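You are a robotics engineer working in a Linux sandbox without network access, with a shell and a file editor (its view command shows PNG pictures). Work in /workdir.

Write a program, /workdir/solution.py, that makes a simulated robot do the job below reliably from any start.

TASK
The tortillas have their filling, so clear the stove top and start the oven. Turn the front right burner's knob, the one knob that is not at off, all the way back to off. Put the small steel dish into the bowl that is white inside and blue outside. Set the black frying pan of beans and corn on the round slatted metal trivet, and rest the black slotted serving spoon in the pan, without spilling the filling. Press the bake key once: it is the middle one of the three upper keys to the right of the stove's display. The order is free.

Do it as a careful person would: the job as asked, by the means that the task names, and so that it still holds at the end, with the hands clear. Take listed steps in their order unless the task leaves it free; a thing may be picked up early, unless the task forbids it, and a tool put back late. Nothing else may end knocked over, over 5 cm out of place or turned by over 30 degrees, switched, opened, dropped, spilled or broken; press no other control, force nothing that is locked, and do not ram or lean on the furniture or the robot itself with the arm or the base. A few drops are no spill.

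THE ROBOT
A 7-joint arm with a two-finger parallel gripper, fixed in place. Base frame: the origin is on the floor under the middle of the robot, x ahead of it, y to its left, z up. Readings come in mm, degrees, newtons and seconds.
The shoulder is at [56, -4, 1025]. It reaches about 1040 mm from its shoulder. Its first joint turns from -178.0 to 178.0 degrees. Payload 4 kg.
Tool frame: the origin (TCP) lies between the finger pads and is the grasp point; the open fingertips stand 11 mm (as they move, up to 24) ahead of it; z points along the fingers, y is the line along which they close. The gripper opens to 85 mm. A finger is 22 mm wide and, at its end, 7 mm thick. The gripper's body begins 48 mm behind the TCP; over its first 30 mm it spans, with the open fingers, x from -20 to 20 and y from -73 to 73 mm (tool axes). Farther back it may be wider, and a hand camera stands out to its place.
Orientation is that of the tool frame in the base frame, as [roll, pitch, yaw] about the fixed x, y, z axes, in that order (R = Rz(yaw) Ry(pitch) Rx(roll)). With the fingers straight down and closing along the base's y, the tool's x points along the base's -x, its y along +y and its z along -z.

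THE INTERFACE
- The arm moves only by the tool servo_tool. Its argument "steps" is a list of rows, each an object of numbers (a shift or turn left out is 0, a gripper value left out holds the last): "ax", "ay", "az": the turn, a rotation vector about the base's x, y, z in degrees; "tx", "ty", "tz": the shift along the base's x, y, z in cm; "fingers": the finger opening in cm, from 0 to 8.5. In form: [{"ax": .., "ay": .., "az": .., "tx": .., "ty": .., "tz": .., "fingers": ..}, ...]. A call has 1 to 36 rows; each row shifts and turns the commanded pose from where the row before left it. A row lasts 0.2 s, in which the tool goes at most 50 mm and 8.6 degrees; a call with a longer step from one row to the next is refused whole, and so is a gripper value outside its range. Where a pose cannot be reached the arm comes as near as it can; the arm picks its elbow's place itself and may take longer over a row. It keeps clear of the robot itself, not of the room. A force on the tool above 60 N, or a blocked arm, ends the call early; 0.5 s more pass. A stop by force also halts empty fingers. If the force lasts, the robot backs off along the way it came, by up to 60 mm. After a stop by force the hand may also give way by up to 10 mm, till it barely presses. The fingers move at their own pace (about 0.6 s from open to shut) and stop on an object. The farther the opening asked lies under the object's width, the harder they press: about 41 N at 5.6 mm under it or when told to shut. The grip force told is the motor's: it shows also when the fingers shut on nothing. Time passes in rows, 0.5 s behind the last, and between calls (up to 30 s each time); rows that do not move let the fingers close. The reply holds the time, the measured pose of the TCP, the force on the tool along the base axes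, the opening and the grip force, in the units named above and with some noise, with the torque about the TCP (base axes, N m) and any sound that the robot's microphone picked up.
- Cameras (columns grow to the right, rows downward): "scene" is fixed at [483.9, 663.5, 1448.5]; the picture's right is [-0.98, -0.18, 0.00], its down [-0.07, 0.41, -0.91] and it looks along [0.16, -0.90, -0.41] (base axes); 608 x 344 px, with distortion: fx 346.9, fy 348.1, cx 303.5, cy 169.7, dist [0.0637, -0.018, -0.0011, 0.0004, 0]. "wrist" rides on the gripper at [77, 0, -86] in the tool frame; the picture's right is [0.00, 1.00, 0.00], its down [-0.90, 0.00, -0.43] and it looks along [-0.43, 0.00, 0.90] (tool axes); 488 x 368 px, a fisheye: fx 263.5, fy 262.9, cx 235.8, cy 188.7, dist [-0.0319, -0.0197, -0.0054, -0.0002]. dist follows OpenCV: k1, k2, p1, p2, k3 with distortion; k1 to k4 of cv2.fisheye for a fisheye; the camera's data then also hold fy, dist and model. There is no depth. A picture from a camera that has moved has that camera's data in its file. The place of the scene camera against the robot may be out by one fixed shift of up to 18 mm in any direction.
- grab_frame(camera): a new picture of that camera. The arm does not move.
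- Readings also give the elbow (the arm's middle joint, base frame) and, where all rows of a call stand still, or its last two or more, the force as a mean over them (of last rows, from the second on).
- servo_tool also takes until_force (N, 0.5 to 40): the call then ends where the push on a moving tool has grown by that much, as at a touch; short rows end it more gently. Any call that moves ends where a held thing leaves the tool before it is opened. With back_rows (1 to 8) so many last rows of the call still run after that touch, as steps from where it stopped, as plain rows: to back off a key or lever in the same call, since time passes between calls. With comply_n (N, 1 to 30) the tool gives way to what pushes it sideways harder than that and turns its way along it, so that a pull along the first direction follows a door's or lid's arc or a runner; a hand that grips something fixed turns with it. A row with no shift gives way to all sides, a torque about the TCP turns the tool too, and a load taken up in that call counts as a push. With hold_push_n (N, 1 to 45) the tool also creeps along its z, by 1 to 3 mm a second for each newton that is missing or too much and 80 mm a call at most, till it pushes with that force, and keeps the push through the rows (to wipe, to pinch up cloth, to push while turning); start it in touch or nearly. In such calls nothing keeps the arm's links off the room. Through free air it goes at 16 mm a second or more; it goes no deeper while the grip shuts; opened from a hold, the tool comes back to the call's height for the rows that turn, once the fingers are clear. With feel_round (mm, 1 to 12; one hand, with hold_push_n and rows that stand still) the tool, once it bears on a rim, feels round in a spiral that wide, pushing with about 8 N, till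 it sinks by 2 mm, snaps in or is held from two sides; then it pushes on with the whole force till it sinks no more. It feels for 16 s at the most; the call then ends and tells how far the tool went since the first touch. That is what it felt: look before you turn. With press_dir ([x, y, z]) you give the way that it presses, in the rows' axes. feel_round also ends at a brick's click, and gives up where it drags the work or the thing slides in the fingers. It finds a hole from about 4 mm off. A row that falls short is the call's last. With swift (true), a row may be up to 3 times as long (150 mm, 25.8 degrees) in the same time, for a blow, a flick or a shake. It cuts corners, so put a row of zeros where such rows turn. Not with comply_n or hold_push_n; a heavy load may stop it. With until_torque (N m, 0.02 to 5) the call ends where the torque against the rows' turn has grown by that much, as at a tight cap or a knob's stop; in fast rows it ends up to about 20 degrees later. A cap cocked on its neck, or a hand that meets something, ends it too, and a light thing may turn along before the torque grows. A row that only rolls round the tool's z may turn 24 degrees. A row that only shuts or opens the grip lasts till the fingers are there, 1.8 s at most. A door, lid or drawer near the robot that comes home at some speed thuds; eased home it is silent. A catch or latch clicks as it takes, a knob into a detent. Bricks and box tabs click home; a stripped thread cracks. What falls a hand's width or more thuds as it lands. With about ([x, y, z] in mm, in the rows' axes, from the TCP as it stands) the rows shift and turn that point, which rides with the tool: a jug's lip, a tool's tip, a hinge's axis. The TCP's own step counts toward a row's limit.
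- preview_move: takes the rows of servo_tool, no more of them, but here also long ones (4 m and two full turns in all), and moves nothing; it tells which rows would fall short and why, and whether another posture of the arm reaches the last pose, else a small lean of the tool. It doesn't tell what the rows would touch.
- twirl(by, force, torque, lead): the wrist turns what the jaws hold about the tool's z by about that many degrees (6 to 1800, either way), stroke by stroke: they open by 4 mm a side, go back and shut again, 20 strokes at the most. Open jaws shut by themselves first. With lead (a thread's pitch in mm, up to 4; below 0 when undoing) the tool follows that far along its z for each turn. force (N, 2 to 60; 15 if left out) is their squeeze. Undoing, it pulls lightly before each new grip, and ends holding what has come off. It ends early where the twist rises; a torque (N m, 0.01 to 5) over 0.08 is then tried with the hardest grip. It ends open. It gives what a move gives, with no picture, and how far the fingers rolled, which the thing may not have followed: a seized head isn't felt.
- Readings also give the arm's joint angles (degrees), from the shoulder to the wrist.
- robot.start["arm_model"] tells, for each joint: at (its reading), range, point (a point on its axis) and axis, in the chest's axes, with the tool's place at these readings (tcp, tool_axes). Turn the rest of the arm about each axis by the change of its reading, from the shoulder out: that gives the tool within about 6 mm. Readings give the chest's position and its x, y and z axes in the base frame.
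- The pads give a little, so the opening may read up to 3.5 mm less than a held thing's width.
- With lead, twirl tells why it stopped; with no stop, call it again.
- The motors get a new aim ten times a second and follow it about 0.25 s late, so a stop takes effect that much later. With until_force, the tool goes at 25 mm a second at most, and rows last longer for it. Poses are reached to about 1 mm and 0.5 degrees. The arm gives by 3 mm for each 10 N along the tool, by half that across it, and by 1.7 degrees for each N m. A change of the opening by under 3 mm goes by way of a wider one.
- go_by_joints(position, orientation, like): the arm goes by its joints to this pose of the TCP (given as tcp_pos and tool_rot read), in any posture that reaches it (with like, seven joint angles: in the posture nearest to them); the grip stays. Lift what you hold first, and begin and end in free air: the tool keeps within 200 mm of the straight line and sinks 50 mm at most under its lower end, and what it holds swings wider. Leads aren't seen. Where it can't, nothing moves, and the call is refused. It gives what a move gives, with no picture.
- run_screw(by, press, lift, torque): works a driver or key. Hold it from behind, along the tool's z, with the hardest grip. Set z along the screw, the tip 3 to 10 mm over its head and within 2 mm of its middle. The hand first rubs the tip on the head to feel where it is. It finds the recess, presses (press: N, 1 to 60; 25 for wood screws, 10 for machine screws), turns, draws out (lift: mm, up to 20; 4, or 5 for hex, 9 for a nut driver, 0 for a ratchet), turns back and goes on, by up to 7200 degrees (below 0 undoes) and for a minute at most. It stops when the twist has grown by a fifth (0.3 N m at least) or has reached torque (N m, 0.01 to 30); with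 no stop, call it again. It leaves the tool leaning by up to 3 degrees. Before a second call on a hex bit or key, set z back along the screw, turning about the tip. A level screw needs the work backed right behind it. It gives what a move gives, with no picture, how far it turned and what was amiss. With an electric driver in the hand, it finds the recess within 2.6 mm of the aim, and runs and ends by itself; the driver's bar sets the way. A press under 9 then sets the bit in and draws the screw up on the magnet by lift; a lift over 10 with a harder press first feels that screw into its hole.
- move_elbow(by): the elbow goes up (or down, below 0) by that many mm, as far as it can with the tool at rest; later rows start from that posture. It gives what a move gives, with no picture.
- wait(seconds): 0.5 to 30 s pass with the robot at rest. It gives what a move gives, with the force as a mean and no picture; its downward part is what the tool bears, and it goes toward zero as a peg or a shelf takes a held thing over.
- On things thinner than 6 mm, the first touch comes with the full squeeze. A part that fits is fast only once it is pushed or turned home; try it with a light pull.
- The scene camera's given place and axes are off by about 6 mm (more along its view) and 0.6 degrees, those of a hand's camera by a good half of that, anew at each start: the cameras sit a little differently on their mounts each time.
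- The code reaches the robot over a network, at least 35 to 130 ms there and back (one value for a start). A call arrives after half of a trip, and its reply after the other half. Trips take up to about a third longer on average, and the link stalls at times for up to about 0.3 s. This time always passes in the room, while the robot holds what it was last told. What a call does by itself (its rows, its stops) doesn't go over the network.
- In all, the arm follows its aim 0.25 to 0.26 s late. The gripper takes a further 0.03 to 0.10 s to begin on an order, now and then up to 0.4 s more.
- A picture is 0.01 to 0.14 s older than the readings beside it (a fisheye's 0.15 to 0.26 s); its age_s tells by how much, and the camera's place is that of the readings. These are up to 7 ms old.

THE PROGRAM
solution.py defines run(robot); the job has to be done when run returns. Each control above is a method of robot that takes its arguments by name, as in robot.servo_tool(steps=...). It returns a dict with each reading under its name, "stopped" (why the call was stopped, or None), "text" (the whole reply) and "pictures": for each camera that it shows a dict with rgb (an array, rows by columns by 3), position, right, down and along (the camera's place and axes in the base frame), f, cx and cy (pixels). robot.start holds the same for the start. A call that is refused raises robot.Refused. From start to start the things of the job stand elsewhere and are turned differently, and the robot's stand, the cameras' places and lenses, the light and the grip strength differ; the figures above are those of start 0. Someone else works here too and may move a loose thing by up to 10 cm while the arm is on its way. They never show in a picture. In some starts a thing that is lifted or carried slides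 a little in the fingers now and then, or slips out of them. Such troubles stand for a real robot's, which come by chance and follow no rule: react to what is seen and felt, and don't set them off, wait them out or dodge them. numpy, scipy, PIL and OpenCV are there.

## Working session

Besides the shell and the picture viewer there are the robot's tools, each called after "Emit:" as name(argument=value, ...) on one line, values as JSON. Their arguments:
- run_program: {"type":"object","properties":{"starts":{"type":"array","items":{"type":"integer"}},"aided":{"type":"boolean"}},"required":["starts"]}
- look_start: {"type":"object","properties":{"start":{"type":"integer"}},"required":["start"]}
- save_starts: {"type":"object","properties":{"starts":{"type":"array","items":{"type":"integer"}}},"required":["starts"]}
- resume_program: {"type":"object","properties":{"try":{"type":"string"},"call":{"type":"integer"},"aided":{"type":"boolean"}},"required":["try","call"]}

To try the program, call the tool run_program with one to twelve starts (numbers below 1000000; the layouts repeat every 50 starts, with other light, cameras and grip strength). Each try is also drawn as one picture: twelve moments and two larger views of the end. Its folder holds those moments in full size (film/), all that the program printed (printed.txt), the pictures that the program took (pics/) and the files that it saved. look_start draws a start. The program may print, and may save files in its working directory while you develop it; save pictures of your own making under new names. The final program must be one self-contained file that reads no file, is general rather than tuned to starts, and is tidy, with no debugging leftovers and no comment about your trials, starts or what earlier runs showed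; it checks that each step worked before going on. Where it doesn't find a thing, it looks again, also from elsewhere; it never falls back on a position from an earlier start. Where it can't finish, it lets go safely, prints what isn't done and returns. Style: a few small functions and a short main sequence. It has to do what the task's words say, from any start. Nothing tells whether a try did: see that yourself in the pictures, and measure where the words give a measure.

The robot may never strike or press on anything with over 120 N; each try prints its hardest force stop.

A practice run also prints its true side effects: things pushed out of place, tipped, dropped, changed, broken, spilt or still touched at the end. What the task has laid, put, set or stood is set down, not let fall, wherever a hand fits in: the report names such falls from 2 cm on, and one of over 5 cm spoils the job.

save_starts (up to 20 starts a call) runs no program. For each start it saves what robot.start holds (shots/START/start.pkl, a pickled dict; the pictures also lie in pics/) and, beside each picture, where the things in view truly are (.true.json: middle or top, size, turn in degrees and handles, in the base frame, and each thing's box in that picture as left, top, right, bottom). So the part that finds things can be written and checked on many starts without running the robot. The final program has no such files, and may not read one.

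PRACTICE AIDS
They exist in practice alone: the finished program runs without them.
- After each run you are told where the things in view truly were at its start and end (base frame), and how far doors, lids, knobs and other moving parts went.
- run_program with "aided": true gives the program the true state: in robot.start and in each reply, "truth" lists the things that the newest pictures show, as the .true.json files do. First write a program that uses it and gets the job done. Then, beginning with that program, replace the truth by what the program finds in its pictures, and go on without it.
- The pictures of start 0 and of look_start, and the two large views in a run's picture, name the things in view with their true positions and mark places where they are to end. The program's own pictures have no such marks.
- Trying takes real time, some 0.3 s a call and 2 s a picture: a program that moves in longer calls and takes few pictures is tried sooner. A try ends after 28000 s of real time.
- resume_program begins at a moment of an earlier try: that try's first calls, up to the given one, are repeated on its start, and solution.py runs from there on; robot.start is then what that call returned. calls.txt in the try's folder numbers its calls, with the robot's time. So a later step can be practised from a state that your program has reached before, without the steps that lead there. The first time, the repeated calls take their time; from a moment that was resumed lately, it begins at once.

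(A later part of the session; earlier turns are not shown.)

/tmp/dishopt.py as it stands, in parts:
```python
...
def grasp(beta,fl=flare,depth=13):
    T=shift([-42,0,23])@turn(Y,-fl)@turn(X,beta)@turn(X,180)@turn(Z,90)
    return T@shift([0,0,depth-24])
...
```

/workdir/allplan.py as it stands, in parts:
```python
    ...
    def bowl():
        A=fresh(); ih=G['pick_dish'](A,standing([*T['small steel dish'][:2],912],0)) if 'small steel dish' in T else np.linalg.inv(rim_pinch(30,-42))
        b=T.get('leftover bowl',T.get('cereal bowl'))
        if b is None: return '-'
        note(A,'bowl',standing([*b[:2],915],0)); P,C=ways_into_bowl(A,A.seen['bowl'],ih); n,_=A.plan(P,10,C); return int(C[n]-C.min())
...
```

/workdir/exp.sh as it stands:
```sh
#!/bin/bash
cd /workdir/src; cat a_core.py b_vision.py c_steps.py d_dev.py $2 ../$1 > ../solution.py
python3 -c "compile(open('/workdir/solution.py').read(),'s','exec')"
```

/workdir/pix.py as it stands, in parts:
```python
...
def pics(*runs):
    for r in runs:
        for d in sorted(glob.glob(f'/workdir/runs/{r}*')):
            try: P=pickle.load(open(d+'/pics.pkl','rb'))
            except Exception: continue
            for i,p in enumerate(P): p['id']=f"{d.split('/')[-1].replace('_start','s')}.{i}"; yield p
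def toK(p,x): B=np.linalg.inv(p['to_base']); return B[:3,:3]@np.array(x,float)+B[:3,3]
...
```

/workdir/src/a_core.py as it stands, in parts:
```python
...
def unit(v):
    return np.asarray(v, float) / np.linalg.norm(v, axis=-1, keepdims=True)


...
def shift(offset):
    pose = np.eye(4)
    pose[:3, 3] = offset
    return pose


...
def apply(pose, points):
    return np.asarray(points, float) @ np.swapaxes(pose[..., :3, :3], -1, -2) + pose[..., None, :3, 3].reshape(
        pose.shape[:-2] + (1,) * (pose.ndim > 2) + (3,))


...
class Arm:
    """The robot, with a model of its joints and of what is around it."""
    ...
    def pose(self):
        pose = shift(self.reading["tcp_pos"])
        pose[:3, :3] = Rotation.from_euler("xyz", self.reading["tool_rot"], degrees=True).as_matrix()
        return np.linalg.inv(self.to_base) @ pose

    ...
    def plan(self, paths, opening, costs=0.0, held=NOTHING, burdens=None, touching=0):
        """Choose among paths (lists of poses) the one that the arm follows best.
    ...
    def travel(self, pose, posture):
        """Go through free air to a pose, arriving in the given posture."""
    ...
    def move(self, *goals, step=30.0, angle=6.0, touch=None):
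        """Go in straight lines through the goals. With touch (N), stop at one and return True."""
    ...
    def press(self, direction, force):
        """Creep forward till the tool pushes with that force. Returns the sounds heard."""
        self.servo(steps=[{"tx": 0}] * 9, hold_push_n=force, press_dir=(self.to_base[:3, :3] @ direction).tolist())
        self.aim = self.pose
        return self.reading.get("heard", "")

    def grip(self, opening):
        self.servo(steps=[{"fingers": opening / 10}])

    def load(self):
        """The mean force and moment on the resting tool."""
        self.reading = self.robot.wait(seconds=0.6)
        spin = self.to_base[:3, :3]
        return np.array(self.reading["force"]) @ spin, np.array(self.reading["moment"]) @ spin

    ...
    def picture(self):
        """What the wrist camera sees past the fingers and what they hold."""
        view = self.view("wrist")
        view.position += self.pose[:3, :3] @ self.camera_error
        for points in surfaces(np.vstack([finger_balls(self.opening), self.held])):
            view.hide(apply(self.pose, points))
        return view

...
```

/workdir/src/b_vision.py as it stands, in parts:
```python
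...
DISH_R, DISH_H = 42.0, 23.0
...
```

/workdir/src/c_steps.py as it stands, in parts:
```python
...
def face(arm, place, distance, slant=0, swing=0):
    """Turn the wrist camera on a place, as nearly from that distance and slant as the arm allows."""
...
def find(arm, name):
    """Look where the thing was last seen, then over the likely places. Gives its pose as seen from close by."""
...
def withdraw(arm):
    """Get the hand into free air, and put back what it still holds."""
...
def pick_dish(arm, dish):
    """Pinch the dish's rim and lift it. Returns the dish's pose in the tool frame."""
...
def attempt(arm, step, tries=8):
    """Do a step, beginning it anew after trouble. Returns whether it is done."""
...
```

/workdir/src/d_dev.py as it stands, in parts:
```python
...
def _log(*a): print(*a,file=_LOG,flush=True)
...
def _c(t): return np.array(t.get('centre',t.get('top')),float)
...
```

```bash
cd /workdir; head -5 runs/035_start621/calls.txt; sed -n 84,98p runs/036_start621/calls.txt | tr '\n' ';'; grep -h "grip<pinch<pick<pick_dish\|grip:[0-9]*<pinch:[0-9]*<pick:[0-9]*<pick_dish" runs/03[24]*/log.txt | sed -E 's/.* w ([0-9.]+) ([0-9.]+).*/\1/' | tr '\n' ' '; echo; grep -h "move:[0-9]*<put:[0-9]*<dish_into" runs/03[24]*/log.txt | sed -E 's/.* w ([0-9.]+) ([0-9.]+).*/\1/' | awk '$1<10' | tr '\n' ' '
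```

```text
1 2.3 s go_by_joints
2 7.4 s servo_tool
3 7.5 s grab_frame
4 13.9 s servo_tool
5 18.5 s go_by_joints
84 148.6 s servo_tool;85 149.8 s servo_tool;86 152.0 s servo_tool;87 155.3 s go_by_joints;88 157.5 s go_by_joints;89 160.0 s go_by_joints;90 160.1 s grab_frame;91 167.9 s go_by_joints;92 170.3 s go_by_joints;93 173.8 s go_by_joints;94 173.9 s grab_frame;5.5 5.6 5.1 5.7 5.3 4.0 5.7 5.2 5.3 5.4 5.5 5.3 3.1 4.8 5.0 4.2 5.4 5.6 5.3 5.5 5.3 
5.5 5.6 3.5 5.7 5.3 4.0 5.7 5.2 5.3 2.9 5.4 2.8 5.0 4.5 4.2 5.4 5.6 5.3 5.0 4.9 
```

```bash
cd /workdir; cat > t.py <<'E'
from pix import *
import re
for p in pics('025','026','027','032','034'):
    if p['truth'] and 'held' in p and len(p['held'])==8 and 'small steel dish' in p['truth']:
        t=p['truth']['small steel dish']; c=toK(p,t['centre']); T=np.linalg.inv(p['tcp'])
        nom=p['held'][:,:3].mean(0); got=T[:3,:3]@c+T[:3,3]
        # nominal tilt
        h=p['held'][:,:3]-nom; n=np.linalg.svd(h)[2][2]; nt=np.degrees(np.arccos(abs((p['tcp'][:3,:3]@n)[2])))
        print(p['id'],'w',p['w'],'off',got-nom,'tilt true',t.get('tilt'),'nom %.0f'%nt,'nom',nom)
E
python3 t.py
```

```text
025s104.27 w 4.9 off [ 2.2 -0.2 -1.2] tilt true 29 nom 32 nom [-20.  -31.7  35.2]
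025s104.28 w 4.9 off [ 1.6  0.3 -1.3] tilt true 28 nom 30 nom [-20.  -31.7  35.2]
025s134.21 w 2.8 off [-7.8 -1.5  3.6] tilt true 31 nom 32 nom [-20.   31.7  35.2]
025s134.22 w 2.8 off [-11.   -1.4   5.1] tilt true 32 nom 33 nom [-20.   31.7  35.2]
025s139.22 w 5.2 off [ 3.2 -0.  -2. ] tilt true 30 nom 31 nom [-20.  -31.7  35.2]
025s139.23 w 4.9 off [ 3.2 -0.  -1.7] tilt true 27 nom 29 nom [-20.  -31.7  35.2]
025s22.25 w 4.9 off [-0.6 -1.5 -1.3] tilt true 30 nom 32 nom [-20.   31.7  35.2]
025s22.26 w 4.9 off [-0.6 -0.2 -1.1] tilt true 20 nom 21 nom [-20.   31.7  35.2]
025s24.24 w 5.0 off [ 2.3 -0.1 -0.8] tilt true 30 nom 32 nom [-20.  -31.7  35.2]
025s24.25 w 5.0 off [ 2.   0.6 -0.1] tilt true 28 nom 29 nom [-20.  -31.7  35.2]
025s25.19 w 3.3 off [-1.2  1.4  4.5] tilt true 33 nom 32 nom [-20.  -31.7  35.2]
025s25.20 w 3.1 off [-6.4  2.4 10.1] tilt true 24 nom 22 nom [-20.  -31.7  35.2]
025s9.22 w 2.9 off [-5.9 -1.3  0. ] tilt true 30 nom 32 nom [-20.   31.7  35.2]
025s9.23 w 2.9 off [-6.3 -0.8  0.3] tilt true 24 nom 22 nom [-20.   31.7  35.2]
026s104.20 w 5.1 off [ 1.2  0.1 -0.9] tilt true 30 nom 32 nom [-20.  -31.7  35.2]
026s111.25 w 4.7 off [-0.7 -0.7 -2.3] tilt true 28 nom 32 nom [-20.   31.7  35.2]
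026s208.20 w 4.6 off [-0.8 -0.1  0.1] tilt true 30 nom 32 nom [-20.  -31.7  35.2]
026s214.20 w 4.9 off [ 2.2  0.5 -0.8] tilt true 30 nom 32 nom [-20.  -31.7  35.2]
026s217.21 w 4.9 off [ 2.8 -0.5 -1.2] tilt true 30 nom 32 nom [-20.  -31.7  35.2]
026s22.21 w 5.7 off [ 1.6 -0.8 -1.4] tilt true 31 nom 32 nom [-20.   31.7  35.2]
026s226.21 w 5.0 off [-1.6 -0.5 -0.3] tilt true 29 nom 32 nom [-20.  -31.7  35.2]
026s231.21 w 5.8 off [ 3.2  1.3 -3.1] tilt true 28 nom 32 nom [-20.   31.7  35.2]
027s111.20 w 5.4 off [-1.3  0.3 -2.4] tilt true 28 nom 32 nom [-20.   31.7  35.2]
027s301.20 w 4.6 off [ 0.2  0.7 -0.6] tilt true 30 nom 32 nom [-20.  -31.7  35.2]
027s302.21 w 5.2 off [ 1.2 -0.2  0.6] tilt true 30 nom 32 nom [-20.   31.7  35.2]
027s303.27 w 5.0 off [ 2.1  0.1 -0.9] tilt true 34 nom 35 nom [-17.1 -31.7  37.5]
027s305.29 w 3.7 off [-1.   0.5  1.7] tilt true 34 nom 35 nom [-17.1 -31.7  37.5]
027s306.23 w 5.4 off [ 3.1  0.8 -3.4] tilt true 28 nom 32 nom [-20.   31.7  35.2]
027s307.20 w 4.4 off [-1.5  0.1 -0.4] tilt true 30 nom 31 nom [-20.   31.7  35.2]
027s308.20 w 5.1 off [ 1.6 -0.6  0. ] tilt true 30 nom 32 nom [-20.  -31.7  35.2]
032s400.20 w 5.5 off [ 1.6  0.6 -1.7] tilt true 30 nom 32 nom [-20.  -31.7  35.2]
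032s409.21 w 5.6 off [ 0.4  0.2 -2.2] tilt true 30 nom 32 nom [-20.   31.7  35.2]
032s413.20 w 3.8 off [-7.1 -0.1 -1.3] tilt true 27 nom 32 nom [-20.   31.7  35.2]
032s415.21 w 5.7 off [ 2.7  0.8 -1. ] tilt true 35 nom 35 nom [-17.1 -31.7  37.5]
032s423.21 w 5.3 off [ 1.3 -0.6 -1.9] tilt true 30 nom 32 nom [-20.   31.7  35.2]
032s425.20 w 4.0 off [ 0.5 -0.7  0.8] tilt true 34 nom 35 nom [-17.1  31.7  37.5]
032s432.21 w 5.7 off [ 2.3  0.4 -1.5] tilt true 33 nom 35 nom [-17.1  31.7  37.5]
032s435.20 w 5.2 off [ 0.3  0.3 -0.7] tilt true 30 nom 32 nom [-20.   31.7  35.2]
032s436.20 w 5.3 off [ 1.2  1.1 -0.6] tilt true 30 nom 32 nom [-20.  -31.7  35.2]
032s437.20 w 2.8 off [-1.2 -1.5  4.8] tilt true 37 nom 35 nom [-17.1  31.7  37.5]
034s502.21 w 5.4 off [-0.  -0.3 -0.5] tilt true 30 nom 32 nom [-20.   31.7  35.2]
034s508.30 w 2.8 off [-1.8  1.1  6.7] tilt true 35 nom 32 nom [-20.  -31.7  35.2]
034s513.20 w 4.8 off [ 0.4 -0.2  0. ] tilt true 29 nom 32 nom [-20.   31.7  35.2]
034s516.20 w 4.2 off [-4.5  0.  -1.5] tilt true 28 nom 32 nom [-20.   31.7  35.2]
034s518.20 w 4.2 off [ 1.   0.1 -1.3] tilt true 33 nom 36 nom [-17.1  31.7  37.5]
034s522.21 w 5.4 off [-0.3  0.4 -0.4] tilt true 30 nom 32 nom [-20.   31.7  35.2]
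034s525.25 w 5.6 off [ 2.   0.4 -1.6] tilt true 33 nom 35 nom [-17.1 -31.7  37.5]
034s529.20 w 5.3 off [ 1.8 -0.1 -1.4] tilt true 34 nom 35 nom [-17.1 -31.7  37.5]
034s535.20 w 5.0 off [ 2.2 -0.5 -1.3] tilt true 30 nom 32 nom [-20.   31.7  35.2]
034s538.21 w 5.3 off [ 0.8 -0.4 -1.3] tilt true 30 nom 32 nom [-20.   31.7  35.2]
```

```bash
cd /workdir; cat > t.py <<'E'
import glob,re
for f in sorted(glob.glob('runs/02[4-7]_*/log.txt')+glob.glob('runs/03[24]_*/log.txt')):
    for name,pk in(('dish','pick_dish'),('spoon','pick_spoon')):
        seq=None
        for l in open(f):
            m=re.match(r'(\d+) (\w+) t(\d+).* w ([\d.]+) ([\d.]+)',l)
            if not m: continue
            t,w=int(m[3]),float(m[4])
            if pk in l and re.search(r'grip:\d+<(pinch|pick):',l) and float(m[5])>10 and w>1: seq=[(t,w)]; continue
            if seq:
                if w>seq[0][1]+5 or w<1:
                    if w<1: seq.append((t,w))
                    ws=[w for t,w in seq]
                    if max(ws)-min(ws)>0.9: print(f[5:-8],name,' '.join(f'{t-seq[0][0]}:{w}' for t,w in seq))
                    seq=None
                else: seq.append((t,w))
E
python3 t.py
```

```text
024_start3 dish 0:4.8 1:4.8 2:4.8 6:4.8 9:4.8 11:4.8 17:4.8 20:4.8 22:4.8 28:3.2
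025_start134 dish 0:4.4 2:4.4 3:4.4 6:4.4 9:3.8 11:2.8 19:2.8 21:2.8 23:2.8 29:3.1
025_start139 dish 0:5.2 1:5.2 2:5.2 6:5.2 8:5.2 16:4.9 18:4.9 20:4.9 26:3.6
025_start139 spoon 0:17.4 1:17.4 3:17.4 6:16.9 9:16.9 11:16.4 15:16.4 17:16.4 19:17.0 25:17.0
025_start25 dish 0:4.9 1:4.9 2:4.5 6:4.0 8:3.5 12:3.3 18:3.3 20:3.1 23:3.1 29:3.1
025_start9 dish 0:4.6 1:4.6 3:4.6 6:3.8 8:3.8 11:2.9 18:2.9 20:2.9 22:2.9 28:2.9
025_start9 spoon 0:17.4 1:17.4 3:17.4 7:17.4 9:17.4 11:17.4 13:17.4 17:16.4 19:16.4 21:16.4 28:16.4
026_start111 dish 0:5.9 1:5.9 2:0.0
026_start111 spoon 0:17.1 1:17.1 3:0.1
026_start217 spoon 0:16.5 1:0.0
027_start111 dish 0:5.8 1:5.8 3:5.8 6:5.4 8:5.4 10:5.4 17:5.4 19:4.5 21:4.5 27:3.6
027_start305 dish 0:5.7 1:5.7 3:0.0
027_start305 dish 0:4.9 1:4.9 2:4.9 6:4.3 8:3.7 10:3.7 16:3.7 18:3.7 21:2.7 27:2.7
032_start413 dish 0:5.1 2:5.1 6:4.6 8:4.6 11:3.8 19:3.5 21:3.5 23:3.5 29:3.5
032_start413 spoon 0:16.0 1:0.0
032_start413 spoon 0:15.7 3:0.0
032_start413 spoon 0:23.0 3:0.0
032_start413 spoon 0:25.3 2:0.0
032_start436 spoon 0:16.6 2:0.0
032_start437 dish 0:5.4 2:5.4 6:4.9 8:4.9 11:2.8 14:2.8 19:2.8 21:2.8 23:2.8 28:2.9
034_start508 dish 0:5.3 2:0.1
```

```bash
cd /workdir
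cat > x8.py <<'E'
def _run0(robot):
    arm=Arm(robot)
    for step in (find_stove, calibrate_camera, survey_kitchen): attempt(arm, step)
    find(arm,'pan')
    global pinch
    for extra in (0,3,5,7,9):
        def pinch(arm,grasp):
            arm.move(grasp,touch=6)
            if extra:
                arm.grip(11)
                d=unit(grasp[:3,1]*grasp[2,1]-Z)
                t=arm.move(shift(extra*d)@grasp,step=1.5,touch=4)
                _log('## DEEP',extra,t,'went',((arm.pose[:3,3]-grasp[:3,3])@d).round(1),'F',arm.load()[0])
            arm.grip(0); _log('## SHUT',arm.opening,'F',arm.load()[0]); return arm.opening>1.5
        try:
            withdraw(arm)
            ih=pick_dish(arm,find(arm,'dish'))
            face(arm,[130,-300,915],300,40); arm.picture()
            t=_TRUTH['small steel dish']; c=apply(np.linalg.inv(arm.to_base@arm.pose),_c(t))
            _log('## HELD',extra,'w',arm.opening,'off',c-apply(ih,DISH_H/2*Z),'tilt',t.get('tilt'),'nom %.0f'%np.degrees(np.arccos((arm.pose@ih)[2,2])))
            withdraw(arm)
        except Trouble: arm.load()
E
./exp.sh x8.py
```

```text
(no output)
```

Emit:
run_program(starts=[621,25,3], aided=true)

```text
start 621: the program ran to its end; ended at 357 s after 183 calls; force stops 0; side effects: none; picture: runs/038_start621/film.png
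truly, at the start (base frame, mm): front right burner knob middle [336.0, 188.0, 838.0], turned to 90.0 degrees (shut 0.0, open 180.0); small steel dish middle [490.0, 698.0, 924.0], turned -93.0 degrees; frying pan middle [495.0, 284.0, 999.0], turned -45.0 degrees; trivet middle [631.0, -73.0, 924.0], turned 78.0 degrees; black slotted spoon middle [810.0, 82.0, 930.0], turned -45.0 degrees; bake key middle [618.0, 740.0, 1144.0], slid to -0.0 (shut 0.0, open 2.0)
truly, at the end (base frame, mm): front right burner knob middle [336.0, 188.0, 838.0], turned to 90.0 degrees (shut 0.0, open 180.0); small steel dish middle [473.0, 664.0, 924.0], turned -83.0 degrees; frying pan middle [496.0, 279.0, 999.0], turned -44.0 degrees; trivet middle [631.0, -73.0, 924.0], turned 78.0 degrees; black slotted spoon middle [810.0, 82.0, 930.0], turned -45.0 degrees; bake key middle [618.0, 740.0, 1144.0], slid to -0.0 (shut 0.0, open 2.0); down arrow key middle [599.0, 750.0, 1114.0], slid to -0.0 (shut 0.0, open 2.0); keep warm key middle [525.0, 824.0, 1115.0], slid to -0.0 (shut 0.0, open 2.0); off key middle [617.0, 732.0, 1115.0], slid to -0.0 (shut 0.0, open 2.0); back tortilla middle [277.0, 761.0, 952.0]; clock key middle [508.0, 841.0, 1114.0], slid to -0.0 (shut 0.0, open 2.0); key lock key middle [634.0, 715.0, 1116.0], slid to -0.0 (shut 0.0, open 2.0); up arrow key middle [600.0, 757.0, 1143.0], slid to -0.0 (shut 0.0, open 2.0); back right burner cap middle [586.0, 520.0, 930.0], turned -45.0 degrees; oven light key middle [529.0, 829.0, 1145.0], slid to -0.0 (shut 0.0, open 2.0); timer key middle [512.0, 846.0, 1144.0], slid to -0.0 (shut 0.0, open 2.0)
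truly, parts that move: front right burner knob turns from 0 (shut) to 180 (open) degrees: 90 at the start, 90 to 90 on the way, 90 at the end; bake key slides from 0 (shut) to 2 (open) mm: -0 at the start, -0 to -0 on the way, -0 at the end; back right burner knob turns from 0 (shut) to 180 (open) degrees: 0 at the start, 0 to 0 on the way, 0 at the end; top drawer slides from 0 (shut) to 475 (open) mm: 0 at the start, 0 to 0 on the way, 0 at the end; browning dial turns from 0 (shut) to 240 (open) degrees: 100 at the start, 100 to 100 on the way, 100 at the end; blender power key slides from 0 (shut) to 2 (open) mm: -0 at the start, -0 to -0 on the way, -0 at the end; toaster lever slides from 0 (shut) to 58 (open) mm: -0 at the start, -0 to -0 on the way, -0 at the end; blender pulse key slides from 0 (shut) to 2 (open) mm: -0 at the start, -0 to -0 on the way, -0 at the end

start 25: the program ran to its end; ended at 374 s after 205 calls; force stops 0; side effects: trivet is still touched; steel dish was dropped, not set down; small steel dish was let fall 12 cm into its place; picture: runs/038_start25/film.png
truly, at the start (base frame, mm): front right burner knob middle [421.0, 45.0, 838.0], turned to 90.0 degrees (shut 0.0, open 180.0); small steel dish middle [806.0, 297.0, 924.0], turned -122.0 degrees; frying pan middle [601.0, 0.0, 999.0], turned -90.0 degrees; trivet middle [406.0, -169.0, 924.0], turned 14.0 degrees; black slotted spoon middle [650.0, -564.0, 930.0], turned -106.0 degrees; bake key middle [1010.0, 235.0, 1144.0], slid to -0.0 (shut 0.0, open 2.0)
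truly, at the end (base frame, mm): front right burner knob middle [421.0, 45.0, 838.0], turned to 90.0 degrees (shut 0.0, open 180.0); small steel dish middle [664.0, 3.0, 983.0], turned -162.0 degrees; frying pan middle [601.0, -1.0, 999.0], turned -90.0 degrees; trivet middle [408.0, -166.0, 924.0], turned 16.0 degrees; black slotted spoon middle [650.0, -564.0, 930.0], turned -106.0 degrees; bake key middle [1010.0, 235.0, 1144.0], slid to -0.0 (shut 0.0, open 2.0); top drawer middle [547.0, -340.0, 778.0], slid to 0.0 (shut 0.0, open 475.0); second drawer middle [547.0, -340.0, 635.0], slid to 0.0 (shut 0.0, open 475.0); open bag of shredded cheese middle [786.0, -312.0, 1010.0], turned -92.0 degrees; back right burner knob middle [421.0, 124.0, 838.0], turned to 0.0 degrees (shut 0.0, open 180.0); purple knitted towel middle [374.0, 76.0, 695.0]; right grate middle [715.0, 103.0, 927.0], turned -90.0 degrees; browning dial middle [829.0, -438.0, 964.0], turned to 100.0 degrees (shut 0.0, open 240.0)
truly, parts that move: front right burner knob turns from 0 (shut) to 180 (open) degrees: 90 at the start, 90 to 90 on the way, 90 at the end; bake key slides from 0 (shut) to 2 (open) mm: -0 at the start, -0 to -0 on the way, -0 at the end; back right burner knob turns from 0 (shut) to 180 (open) degrees: 0 at the start, 0 to 0 on the way, 0 at the end; top drawer slides from 0 (shut) to 475 (open) mm: 0 at the start, 0 to 0 on the way, 0 at the end; browning dial turns from 0 (shut) to 240 (open) degrees: 100 at the start, 100 to 100 on the way, 100 at the end; blender power key slides from 0 (shut) to 2 (open) mm: -0 at the start, -0 to -0 on the way, -0 at the end; blender pulse key slides from 0 (shut) to 2 (open) mm: -0 at the start, -0 to -0 on the way, -0 at the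 end; narrow cupboard drawer slides from 0 (shut) to 475 (open) mm: 0 at the start, 0 to 0 on the way, 0 at the end

start 3: the program ran to its end; ended at 380 s after 199 calls; force stops 0; side effects: none; picture: runs/038_start3/film.png
truly, at the start (base frame, mm): front right burner knob middle [337.0, 188.0, 838.0], turned to 90.0 degrees (shut 0.0, open 180.0); small steel dish middle [345.0, 570.0, 924.0], turned -60.0 degrees; frying pan middle [496.0, 284.0, 999.0], turned -45.0 degrees; trivet middle [643.0, -50.0, 924.0], turned 82.0 degrees; black slotted spoon middle [810.0, 81.0, 930.0], turned -45.0 degrees; bake key middle [619.0, 739.0, 1144.0], slid to -0.0 (shut 0.0, open 2.0); back right burner knob middle [281.0, 244.0, 838.0], turned to 0.0 degrees (shut 0.0, open 180.0)
truly, at the end (base frame, mm): front right burner knob middle [337.0, 188.0, 838.0], turned to 90.0 degrees (shut 0.0, open 180.0); small steel dish middle [377.0, 552.0, 924.0], turned -65.0 degrees; frying pan middle [496.0, 284.0, 999.0], turned -45.0 degrees; trivet middle [643.0, -50.0, 924.0], turned 82.0 degrees; black slotted spoon middle [810.0, 81.0, 930.0], turned -45.0 degrees; bake key middle [619.0, 739.0, 1144.0], slid to -0.0 (shut 0.0, open 2.0); right grate middle [503.0, 437.0, 927.0], turned -45.0 degrees; baking sheet middle [195.0, 699.0, 959.0], turned -45.0 degrees; front tortilla middle [135.0, 627.0, 951.0]; left grate middle [225.0, 715.0, 927.0], turned -45.0 degrees; back right burner cap middle [586.0, 520.0, 930.0], turned -45.0 degrees; back tortilla middle [277.0, 761.0, 952.0]; back right burner knob middle [281.0, 244.0, 838.0], turned to 0.0 degrees (shut 0.0, open 180.0); down arrow key middle [599.0, 750.0, 1114.0],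 slid to -0.0 (shut 0.0, open 2.0); off key middle [617.0, 732.0, 1115.0], slid to -0.0 (shut 0.0, open 2.0); key lock key middle [634.0, 715.0, 1116.0], slid to -0.0 (shut 0.0, open 2.0)
truly, parts that move: front right burner knob turns from 0 (shut) to 180 (open) degrees: 90 at the start, 90 to 90 on the way, 90 at the end; bake key slides from 0 (shut) to 2 (open) mm: -0 at the start, -0 to -0 on the way, -0 at the end; back right burner knob turns from 0 (shut) to 180 (open) degrees: 0 at the start, 0 to 0 on the way, 0 at the end; top drawer slides from 0 (shut) to 475 (open) mm: 0 at the start, 0 to 0 on the way, 0 at the end; browning dial turns from 0 (shut) to 240 (open) degrees: 100 at the start, 100 to 100 on the way, 100 at the end; toaster lever slides from 0 (shut) to 58 (open) mm: -0 at the start, -0 to -0 on the way, -0 at the end; blender power key slides from 0 (shut) to 2 (open) mm: -0 at the start, -0 to -0 on the way, -0 at the end; blender pulse key slides from 0 (shut) to 2 (open) mm: -0 at the start, -0 to -0 on the way, -0 at the end
```

```bash
cd /workdir; for d in runs/038_*; do echo == $d; grep "^##" $d/log.txt | cut -c1-130; done
```

```text
== runs/038_start25
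## SHUT 4.4 F [-0.1  1.1  1.1]
## HELD 0 w 2.9 off [-5.5 -2.5 11.9] tilt 62 nom 62
## TROUBLE a move was stopped: the held thing left the tool; the commanded pose is now the measured one call 59 go_by_joints:369<t
## TROUBLE the dish is not to be seen call 93 find:797
## TROUBLE the dish is not to be seen call 126 find:797
## TROUBLE the dish is not to be seen call 159 find:797
## DEEP 9 True went -15.7 F [0.8 0.9 1.7]
## SHUT 0.0 F [-0.5  0.7  0.4]
## TROUBLE the fingers missed the dish call 204 pick:905<pick_dish:1018
== runs/038_start3
## SHUT 5.2 F [0.5 0.8 3.4]
## HELD 0 w 5.2 off [ 3.   0.6 -0.5] tilt 58 nom 62
## DEEP 3 False went 2.9 F [-0.  -0.3  1.4]
## SHUT 6.5 F [-0.1  0.1  5.7]
## HELD 3 w 5.1 off [ 5.3  1.7 -1.5] tilt 58 nom 62
## DEEP 5 True went -0.7 F [ 0.4 -0.   0.2]
## SHUT 4.9 F [ 0.9 -0.2  1.5]
## HELD 5 w 4.9 off [2.4 0.8 0.4] tilt 61 nom 62
## DEEP 7 True went 2.3 F [-0.5 -2.3 -0.3]
## SHUT 5.8 F [ 2.  -1.   1.6]
## HELD 7 w 5.8 off [ 4.2  0.6 -1.8] tilt 61 nom 62
## DEEP 9 True went 3.5 F [-0.1 -1.3  0.4]
## SHUT 5.5 F [ 0.8 -1.3  3.2]
## HELD 9 w 4.9 off [5.8 1.  0. ] tilt 58 nom 62
== runs/038_start621
## SHUT 4.8 F [ 0.5 -0.1  0.2]
## HELD 0 w 3.6 off [-1.5 -0.2  0.5] tilt 68 nom 67
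## DEEP 3 False went 2.4 F [0.7 0.4 0.1]
## SHUT 5.5 F [-0.3  0.1 -0.4]
## HELD 3 w 5.5 off [ 3.   0.4 -1.2] tilt 66 nom 68
## DEEP 5 False went 4.1 F [-0.6  1.1  2.5]
## SHUT 6.2 F [-0.1  0.6  2.2]
## HELD 5 w 6.2 off [ 4.7 -1.2 -4. ] tilt 66 nom 68
## DEEP 7 False went 4.3 F [ 0.1 -0.6  1.8]
## SHUT 5.9 F [-1.8  0.4  3. ]
## HELD 7 w 5.6 off [ 4.2 -1.4 -2.8] tilt 65 nom 68
## DEEP 9 True went 4.4 F [-0.4 -1.1  0.6]
## SHUT 6.4 F [ 0.4 -0.3  0.8]
## HELD 9 w 6.4 off [ 3.1 -0.6 -4.9] tilt 67 nom 67
## MOVED frying pan [181.  -42.9 999. ] [177.5 -47.8 999. ] -45.0 -44.0 1 call 182
```

```bash
cd /workdir; cat > x8.py <<'E'
def _run0(robot):
    arm=Arm(robot)
    for step in (find_stove, calibrate_camera, survey_kitchen): attempt(arm, step)
    find(arm,'pan')
    global pinch
    for extra in (1,1,1,0,0):
        def pinch(arm,grasp):
            arm.move(grasp,touch=6)
            if extra:
                arm.grip(11)
                d=unit(grasp[:3,1]*grasp[2,1]-Z)
                arm.press(d,3)
                _log('## DEEP went',((arm.pose[:3,3]-grasp[:3,3])@d).round(1),'F',arm.load()[0])
            arm.grip(0); _log('## SHUT',arm.opening,arm.reading['grasp_force'],'F',arm.load()[0]); return arm.opening>1.5
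        try:
            withdraw(arm)
            ih=pick_dish(arm,find(arm,'dish'))
            face(arm,[130,-600,915],300,40); arm.picture()
            t=_TRUTH['small steel dish']; c=apply(np.linalg.inv(arm.to_base@arm.pose),_c(t)); o=c-apply(ih,DISH_H/2*Z)
            _log('## HELD',extra,'w',arm.opening,'off',o,'D %.1f'%(.67*o[0]-.74*o[2]),'tilt',t.get('tilt'),'nom %.0f'%np.degrees(np.arccos((arm.pose@ih)[2,2])))
            over,grasp=arm.taken_from; arm.travel(over, arm.plan([[over, grasp]], arm.opening)[1]); _log('## BACK w',arm.opening)
            withdraw(arm)
        except Trouble as e:
            arm.load()
            if 'not to be seen' in str(e): break
E
./exp.sh x8.py
```

```text
(no output)
```

Emit:
run_program(starts=[25,134,9,621,437], aided=true)

```text
start 25: the program ran to its end; ended at 407 s after 191 calls; force stops 0; side effects: none; picture: runs/039_start25/film.png
truly, at the start (base frame, mm): front right burner knob middle [421.0, 45.0, 838.0], turned to 90.0 degrees (shut 0.0, open 180.0); small steel dish middle [806.0, 297.0, 924.0], turned -122.0 degrees; frying pan middle [601.0, 0.0, 999.0], turned -90.0 degrees; trivet middle [406.0, -169.0, 924.0], turned 14.0 degrees; black slotted spoon middle [650.0, -564.0, 930.0], turned -106.0 degrees; bake key middle [1010.0, 235.0, 1144.0], slid to -0.0 (shut 0.0, open 2.0)
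truly, at the end (base frame, mm): front right burner knob middle [421.0, 45.0, 838.0], turned to 90.0 degrees (shut 0.0, open 180.0); small steel dish middle [786.0, 292.0, 924.0], turned -109.0 degrees; frying pan middle [601.0, 0.0, 999.0], turned -90.0 degrees; trivet middle [406.0, -169.0, 924.0], turned 14.0 degrees; black slotted spoon middle [650.0, -564.0, 930.0], turned -106.0 degrees; bake key middle [1010.0, 235.0, 1144.0], slid to -0.0 (shut 0.0, open 2.0); right grate middle [715.0, 103.0, 927.0], turned -90.0 degrees; back right burner cap middle [832.0, 103.0, 930.0], turned -90.0 degrees; back tortilla middle [784.0, 492.0, 952.0]; baking sheet middle [682.0, 506.0, 959.0], turned -90.0 degrees; left grate middle [715.0, 497.0, 927.0], turned -90.0 degrees; down arrow key middle [1004.0, 256.0, 1114.0], slid to -0.0 (shut 0.0, open 2.0); off key middle [1004.0, 231.0, 1115.0], slid to -0.0 (shut 0.0, open 2.0); key lock key middle [1004.0, 207.0, 1116.0], slid to -0.0 (shut 0.0, open 2.0); up arrow key middle [1010.0, 260.0, 1143.0], slid to -0.0 (shut 0.0, open 2.0); keep warm key middle [1004.0, 361.0, 1115.0], slid to -0.0 (shut 0.0, open 2.0)
truly, parts that move: front right burner knob turns from 0 (shut) to 180 (open) degrees: 90 at the start, 90 to 90 on the way, 90 at the end; bake key slides from 0 (shut) to 2 (open) mm: -0 at the start, -0 to -0 on the way, -0 at the end; back right burner knob turns from 0 (shut) to 180 (open) degrees: 0 at the start, 0 to 0 on the way, 0 at the end; top drawer slides from 0 (shut) to 475 (open) mm: 0 at the start, 0 to 0 on the way, 0 at the end; browning dial turns from 0 (shut) to 240 (open) degrees: 100 at the start, 100 to 100 on the way, 100 at the end; blender power key slides from 0 (shut) to 2 (open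) mm: -0 at the start, -0 to -0 on the way, -0 at the end; toaster lever slides from 0 (shut) to 58 (open) mm: -0 at the start, -0 to -0 on the way, -0 at the end; blender pulse key slides from 0 (shut) to 2 (open) mm: -0 at the start, -0 to -0 on the way, -0 at the end

start 134: the program ran to its end; ended at 373 s after 189 calls; force stops 0; side effects: none; picture: runs/039_start134/film.png
truly, at the start (base frame, mm): front right burner knob middle [321.0, -155.0, 838.0], turned to 90.0 degrees (shut 0.0, open 180.0); small steel dish middle [765.0, 96.0, 924.0], turned -70.0 degrees; frying pan middle [501.0, -200.0, 999.0], turned -90.0 degrees; trivet middle [382.0, -640.0, 924.0], turned -108.0 degrees; black slotted spoon middle [580.0, -565.0, 930.0], turned -90.0 degrees; back right burner knob middle [321.0, -76.0, 838.0], turned to 0.0 degrees (shut 0.0, open 180.0); right grate middle [614.0, -97.0, 927.0], turned -90.0 degrees; front tortilla middle [489.0, 298.0, 951.0]; back left burner knob middle [321.0, 276.0, 838.0], turned to 0.0 degrees (shut 0.0, open 180.0); baking sheet middle [582.0, 306.0, 959.0], turned -90.0 degrees; left grate middle [614.0, 297.0, 927.0], turned -90.0 degrees; back right burner cap middle [732.0, -97.0, 930.0], turned -90.0 degrees; front left burner knob middle [321.0, 355.0, 838.0], turned to 0.0 degrees (shut 0.0, open 180.0); back tortilla middle [684.0, 292.0, 952.0]
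truly, at the end (base frame, mm): front right burner knob middle [321.0, -155.0, 838.0], turned to 90.0 degrees (shut 0.0, open 180.0); small steel dish middle [733.0, 91.0, 924.0], turned -54.0 degrees; frying pan middle [500.0, -201.0, 999.0], turned -89.0 degrees; trivet middle [382.0, -640.0, 924.0], turned -108.0 degrees; black slotted spoon middle [580.0, -565.0, 930.0], turned -90.0 degrees; bake key middle [910.0, 35.0, 1144.0], slid to -0.0 (shut 0.0, open 2.0); back right burner cap middle [732.0, -97.0, 930.0], turned -90.0 degrees; right grate middle [614.0, -97.0, 927.0], turned -90.0 degrees; down arrow key middle [904.0, 57.0, 1114.0], slid to -0.0 (shut 0.0, open 2.0); off key middle [904.0, 31.0, 1115.0], slid to -0.0 (shut 0.0, open 2.0); key lock key middle [904.0, 7.0, 1116.0], slid to -0.0 (shut 0.0, open 2.0); up arrow key middle [910.0, 61.0, 1143.0], slid to -0.0 (shut 0.0, open 2.0); keep warm key middle [904.0, 161.0, 1115.0], slid to -0.0 (shut 0.0, open 2.0); broil key middle [911.0, 10.0, 1145.0], slid to -0.0 (shut 0.0, open 2.0); back tortilla middle [684.0, 292.0, 952.0]; clock key middle [904.0, 185.0, 1114.0], slid to -0.0 (shut 0.0, open 2.0)
truly, parts that move: front right burner knob turns from 0 (shut) to 180 (open) degrees: 90 at the start, 90 to 90 on the way, 90 at the end; back right burner knob turns from 0 (shut) to 180 (open) degrees: 0 at the start, 0 to 0 on the way, 0 at the end; back left burner knob turns from 0 (shut) to 180 (open) degrees: 0 at the start, 0 to 0 on the way, 0 at the end; front left burner knob turns from 0 (shut) to 180 (open) degrees: 0 at the start, 0 to 0 on the way, 0 at the end; bake key slides from 0 (shut) to 2 (open) mm: -0 at the start, -0 to -0 on the way, -0 at the end; top drawer slides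 from 0 (shut) to 475 (open) mm: 0 at the start, 0 to 0 on the way, 0 at the end; browning dial turns from 0 (shut) to 240 (open) degrees: 100 at the start, 100 to 100 on the way, 100 at the end; toaster lever slides from 0 (shut) to 58 (open) mm: -0 at the start, -0 to -0 on the way, -0 at the end

start 9: the program ran to its end; ended at 394 s after 195 calls; force stops 0; side effects: none; picture: runs/039_start9/film.png
truly, at the start (base frame, mm): front right burner knob middle [371.0, -105.0, 838.0], turned to 90.0 degrees (shut 0.0, open 180.0); small steel dish middle [858.0, 152.0, 924.0], turned 132.0 degrees; leftover bowl top [458.0, -691.0, 923.0], turned 79.0 degrees; frying pan middle [551.0, -150.0, 999.0], turned -90.0 degrees; trivet middle [434.0, -484.0, 924.0], turned -177.0 degrees; black slotted spoon middle [630.0, -515.0, 930.0], turned -90.0 degrees; bake key middle [960.0, 85.0, 1144.0], slid to -0.0 (shut 0.0, open 2.0)
truly, at the end (base frame, mm): front right burner knob middle [371.0, -105.0, 838.0], turned to 90.0 degrees (shut 0.0, open 180.0); small steel dish middle [835.0, 128.0, 924.0], turned 137.0 degrees; frying pan middle [551.0, -150.0, 999.0], turned -90.0 degrees; trivet middle [434.0, -484.0, 924.0], turned -177.0 degrees; black slotted spoon middle [630.0, -515.0, 930.0], turned -90.0 degrees; bake key middle [960.0, 85.0, 1144.0], slid to -0.0 (shut 0.0, open 2.0); down arrow key middle [954.0, 107.0, 1114.0], slid to -0.0 (shut 0.0, open 2.0); keep warm key middle [954.0, 211.0, 1115.0], slid to -0.0 (shut 0.0, open 2.0); off key middle [954.0, 81.0, 1115.0], slid to -0.0 (shut 0.0, open 2.0); clock key middle [954.0, 235.0, 1114.0], slid to -0.0 (shut 0.0, open 2.0); up arrow key middle [960.0, 111.0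, 1143.0], slid to -0.0 (shut 0.0, open 2.0); key lock key middle [954.0, 57.0, 1116.0], slid to -0.0 (shut 0.0, open 2.0); oven light key middle [960.0, 212.0, 1145.0], slid to -0.0 (shut 0.0, open 2.0); timer key middle [960.0, 236.0, 1144.0], slid to -0.0 (shut 0.0, open 2.0); broil key middle [961.0, 60.0, 1145.0], slid to -0.0 (shut 0.0, open 2.0); back tortilla middle [734.0, 342.0, 952.0]
truly, parts that move: front right burner knob turns from 0 (shut) to 180 (open) degrees: 90 at the start, 90 to 90 on the way, 90 at the end; bake key slides from 0 (shut) to 2 (open) mm: -0 at the start, -0 to -0 on the way, -0 at the end; broil key slides from 0 (shut) to 2 (open) mm: -0 at the start, -0 to -0 on the way, -0 at the end; key lock key slides from 0 (shut) to 2 (open) mm: -0 at the start, -0 to -0 on the way, -0 at the end; off key slides from 0 (shut) to 2 (open) mm: -0 at the start, -0 to -0 on the way, -0 at the end; up arrow key slides from 0 (shut) to 2 (open) mm: -0 at the start, -0 to -0 on the way, -0 at the end; down arrow key slides from 0 (shut) to 2 (open) mm: -0 at the start, -0 to -0 on the way, -0 at the end; oven light key slides from 0 (shut) to 2 (open) mm: -0 at the start, -0 to -0 on the way, -0 at the end

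start 621: the program ran to its end; ended at 347 s after 173 calls; force stops 0; side effects: none; picture: runs/039_start621/film.png
truly, at the start (base frame, mm): front right burner knob middle [336.0, 188.0, 838.0], turned to 90.0 degrees (shut 0.0, open 180.0); small steel dish middle [490.0, 698.0, 924.0], turned -93.0 degrees; frying pan middle [495.0, 284.0, 999.0], turned -45.0 degrees; trivet middle [631.0, -73.0, 924.0], turned 78.0 degrees; black slotted spoon middle [810.0, 82.0, 930.0], turned -45.0 degrees; bake key middle [618.0, 740.0, 1144.0], slid to -0.0 (shut 0.0, open 2.0)
truly, at the end (base frame, mm): front right burner knob middle [336.0, 188.0, 838.0], turned to 90.0 degrees (shut 0.0, open 180.0); small steel dish middle [440.0, 636.0, 924.0], turned -73.0 degrees; frying pan middle [495.0, 284.0, 999.0], turned -45.0 degrees; trivet middle [631.0, -73.0, 924.0], turned 78.0 degrees; black slotted spoon middle [810.0, 82.0, 930.0], turned -45.0 degrees; bake key middle [618.0, 740.0, 1144.0], slid to -0.0 (shut 0.0, open 2.0); back right burner cap middle [586.0, 520.0, 930.0], turned -45.0 degrees; right grate middle [503.0, 437.0, 927.0], turned -45.0 degrees; back tortilla middle [277.0, 761.0, 952.0]; down arrow key middle [599.0, 750.0, 1114.0], slid to -0.0 (shut 0.0, open 2.0); off key middle [617.0, 732.0, 1115.0], slid to -0.0 (shut 0.0, open 2.0); key lock key middle [634.0, 715.0, 1116.0], slid to -0.0 (shut 0.0, open 2.0); up arrow key middle [600.0, 757.0, 1143.0], slid to -0.0 (shut 0.0, open 2.0); keep warm key middle [525.0, 824.0, 1115.0], slid to -0.0 (shut 0.0, open 2.0); left grate middle [224.0, 715.0, 927.0], turned -45.0 degrees; baking sheet middle [195.0, 699.0, 959.0], turned -45.0 degrees
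truly, parts that move: front right burner knob turns from 0 (shut) to 180 (open) degrees: 90 at the start, 90 to 90 on the way, 90 at the end; bake key slides from 0 (shut) to 2 (open) mm: -0 at the start, -0 to -0 on the way, -0 at the end; back right burner knob turns from 0 (shut) to 180 (open) degrees: 0 at the start, 0 to 0 on the way, 0 at the end; top drawer slides from 0 (shut) to 475 (open) mm: 0 at the start, 0 to 0 on the way, 0 at the end; browning dial turns from 0 (shut) to 240 (open) degrees: 100 at the start, 100 to 100 on the way, 100 at the end; blender power key slides from 0 (shut) to 2 (open) mm: -0 at the start, -0 to -0 on the way, -0 at the end; toaster lever slides from 0 (shut) to 58 (open) mm: -0 at the start, -0 to -0 on the way, -0 at the end; blender pulse key slides from 0 (shut) to 2 (open) mm: -0 at the start, -0 to -0 on the way, -0 at the end

start 437: the program ran to its end; ended at 393 s after 190 calls; force stops 0; side effects: none; picture: runs/039_start437/film.png
truly, at the start (base frame, mm): front right burner knob middle [271.0, -205.0, 838.0], turned to 90.0 degrees (shut 0.0, open 180.0); small steel dish middle [704.0, 53.0, 924.0], turned 91.0 degrees; leftover bowl top [310.0, -788.0, 923.0], turned -168.0 degrees; frying pan middle [451.0, -250.0, 999.0], turned -90.0 degrees; trivet middle [284.0, -419.0, 924.0], turned -163.0 degrees; black slotted spoon middle [530.0, -615.0, 930.0], turned -90.0 degrees; bake key middle [860.0, -15.0, 1144.0], slid to -0.0 (shut 0.0, open 2.0); front tortilla middle [439.0, 248.0, 951.0]; baking sheet middle [532.0, 256.0, 959.0], turned -90.0 degrees; right grate middle [564.0, -147.0, 927.0], turned -90.0 degrees
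truly, at the end (base frame, mm): front right burner knob middle [271.0, -205.0, 838.0], turned to 90.0 degrees (shut 0.0, open 180.0); small steel dish middle [700.0, 24.0, 924.0], turned 91.0 degrees; frying pan middle [451.0, -250.0, 999.0], turned -90.0 degrees; trivet middle [284.0, -419.0, 924.0], turned -163.0 degrees; black slotted spoon middle [530.0, -615.0, 930.0], turned -90.0 degrees; bake key middle [860.0, -15.0, 1144.0], slid to -0.0 (shut 0.0, open 2.0); back right burner cap middle [682.0, -147.0, 930.0], turned -90.0 degrees; down arrow key middle [854.0, 6.0, 1114.0], slid to -0.0 (shut 0.0, open 2.0); off key middle [854.0, -19.0, 1115.0], slid to -0.0 (shut 0.0, open 2.0); right grate middle [564.0, -147.0, 927.0], turned -90.0 degrees; key lock key middle [854.0, -43.0, 1116.0], slid to -0.0 (shut 0.0, open 2.0); up arrow key middle [860.0, 10.0, 1143.0], slid to -0.0 (shut 0.0, open 2.0); keep warm key middle [854.0, 111.0, 1115.0], slid to -0.0 (shut 0.0, open 2.0); broil key middle [861.0, -40.0, 1145.0], slid to -0.0 (shut 0.0, open 2.0); clock key middle [854.0, 135.0, 1114.0], slid to -0.0 (shut 0.0, open 2.0); back tortilla middle [634.0, 242.0, 952.0]
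truly, parts that move: front right burner knob turns from 0 (shut) to 180 (open) degrees: 90 at the start, 90 to 90 on the way, 90 at the end; bake key slides from 0 (shut) to 2 (open) mm: -0 at the start, -0 to -0 on the way, -0 at the end; back right burner knob turns from 0 (shut) to 180 (open) degrees: 0 at the start, 0 to 0 on the way, 0 at the end; top drawer slides from 0 (shut) to 475 (open) mm: 0 at the start, 0 to 0 on the way, 0 at the end; browning dial turns from 0 (shut) to 240 (open) degrees: 100 at the start, 100 to 100 on the way, 100 at the end; toaster lever slides from 0 (shut) to 58 (open) mm: -0 at the start, -0 to -0 on the way, -0 at the end; blender power key slides from 0 (shut) to 2 (open) mm: -0 at the start, -0 to -0 on the way, -0 at the end; blender pulse key slides from 0 (shut) to 2 (open) mm: -0 at the start, -0 to -0 on the way, -0 at the end
```

```bash
cd /workdir; for d in runs/039_*; do echo == $d; grep "^##" $d/log.txt | cut -c1-100 | sed 's/## //; s/  */ /g' | tr '\n' '|' | sed 's/BACK w \([0-9.]*\)|/BACK \1\n/g'; done
```

```text
== runs/039_start134
DEEP went 3.7 F [-0.4 0.8 3.1]|SHUT 5.8 41.7 F [ 0.4 -0.2 3.4]|HELD 1 w 5.1 off [ 4.9 -1.1 -1.9] D 4.7 tilt 32 nom 32|BACK 5.1
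DEEP went 4.7 F [-0.2 0.4 3.5]|SHUT 5.4 42.3 F [ 1. -0.7 3.5]|HELD 1 w 5.3 off [ 4.6 -1.7 -3.7] D 5.9 tilt 37 nom 35|BACK 5.3
DEEP went 4.4 F [-1.3 -1.6 2.8]|SHUT 6.0 41.7 F [-0.6 0.1 3.1]|HELD 1 w 6.0 off [ 3.7 1. -4.7] D 6.0 tilt 31 nom 32|BACK 5.7
SHUT 5.2 40.8 F [1.2 0.3 1.3]|HELD 0 w 4.8 off [ 0.5 0.5 -0.2] D 0.5 tilt 33 nom 35|BACK 4.2
SHUT 5.6 40.9 F [0.3 0.8 0.1]|HELD 0 w 5.1 off [-0.6 -0.8 -1.2] D 0.5 tilt 28 nom 32|BACK 4.4
== runs/039_start25
DEEP went 4.7 F [-1. -0.3 3.6]|SHUT 5.8 24.6 F [0.2 0.2 3. ]|HELD 1 w 5.2 off [ 3.2 1.2 -4.8] D 5.7 tilt 35 nom 35|BACK 5.2
DEEP went 4.4 F [-0.7 0.5 2.6]|SHUT 6.1 24.5 F [ 0.8 -1.1 3.2]|HELD 1 w 5.5 off [3. 0.3 0.4] D 1.7 tilt 36 nom 35|BACK 4.7
DEEP went 4.6 F [-1.5 0.1 3.1]|SHUT 6.1 24.2 F [0.5 0.9 3.8]|HELD 1 w 5.7 off [ 4.3 1.3 -3.1] D 5.2 tilt 36 nom 35|BACK 5.7
SHUT 5.6 24.2 F [ 0.5 -0.3 1.1]|HELD 0 w 5.0 off [-0.4 0.1 -1.3] D 0.7 tilt 32 nom 35|BACK 4.8
SHUT 5.0 23.2 F [ 0.3 -0.6 1.6]|HELD 0 w 4.0 off [-4.5 0.2 -0.8] D -2.4 tilt 32 nom 35|BACK 3.8
== runs/039_start437
DEEP went 4.7 F [-1.4 2.1 2.4]|SHUT 5.9 42.6 F [ 0.6 -0.5 2.5]|HELD 1 w 4.7 off [ 5.8 -1.1 -1.4] D 4.9 tilt 39 nom 35|BACK 4.7
DEEP went 3.9 F [-1.7 -0.8 5.1]|SHUT 6.1 43.1 F [ 0.4 -0.3 3.5]|HELD 1 w 3.7 off [ 0.3 -1.7 4.1] D -2.8 tilt 38 nom 35|BACK 2.9
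DEEP went 4.6 F [ 0.2 -0.1 4.3]|SHUT 5.5 42.6 F [-1. -0.4 3.6]|HELD 1 w 5.5 off [ 4. -1.4 -3.8] D 5.5 tilt 35 nom 35|BACK 5.5
SHUT 5.7 42.4 F [ 0.3 -0.5 -0.4]|HELD 0 w 5.7 off [ 2. -0.1 -3. ] D 3.6 tilt 31 nom 35|BACK 4.3
SHUT 5.4 41.4 F [ 0. -0.2 0.2]|HELD 0 w 4.7 off [ 4. 1. -0.5] D 3.0 tilt 36 nom 35|BACK 4.5
== runs/039_start621
DEEP went 4.4 F [-1.3 0.2 2.9]|SHUT 5.9 32.0 F [-0.1 -0.6 2.8]|HELD 1 w 4.7 off [ 7. -1.2 1.3] D 3.7 tilt 36 nom 32|BACK 4.2
DEEP went 4.6 F [-1. 0.4 3.4]|SHUT 5.8 32.3 F [ 0.9 -0.2 3.2]|HELD 1 w 5.6 off [ 5.4 -0.8 0. ] D 3.6 tilt 34 nom 32|BACK 3.3
MOVED small steel dish [463.8 246.6 924. ] [400.9 250.2 924. ] -88.0 -88.0 0 call 110|TROUBLE the dish has been moved call 111 check_same_place:814<check_unmoved:825<pick:901<pick_dis|SHUT 5.5 31.7 F [ 0.2 -0.2 1.5]|HELD 0 w 4.6 off [-2.2 -0.3 0.2] D -1.6 tilt 32 nom 36|BACK 3.4
SHUT 5.7 31.5 F [ 0.7 -0.6 0.6]|HELD 0 w 4.8 off [-3.2 0.2 -1.8] D -0.8 tilt 30 nom 35|BACK 4.8
== runs/039_start9
DEEP went 4.8 F [-1.2 0.6 3.4]|SHUT 6.0 38.4 F [-0.8 1.6 3.4]|HELD 1 w 5.7 off [ 4.3 -1.8 -2.6] D 4.8 tilt 32 nom 32|BACK 5.7
DEEP went 4.6 F [0.1 1. 2.6]|SHUT 5.8 38.2 F [-0.2 -0.2 3. ]|HELD 1 w 4.2 off [ 8.8 -1. 3.4] D 3.4 tilt 39 nom 32|BACK 4.2
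DEEP went 4.7 F [-0.1 -1.1 3.4]|SHUT 5.5 37.8 F [-0.1 -0.6 3.3]|HELD 1 w 4.6 off [ 5.6 -1.5 1.5] D 2.6 tilt 34 nom 32|BACK 4.6
SHUT 5.2 36.6 F [0.5 0.3 0.7]|HELD 0 w 4.9 off [ 0. 0.3 -1.1] D 0.8 tilt 29 nom 32|BACK 4.1
SHUT 5.1 36.6 F [ 1. -0.1 2.2]|HELD 0 w 4.8 off [-1.2 0.6 -0.8] D -0.2 tilt 28 nom 32|BACK 4.0
```

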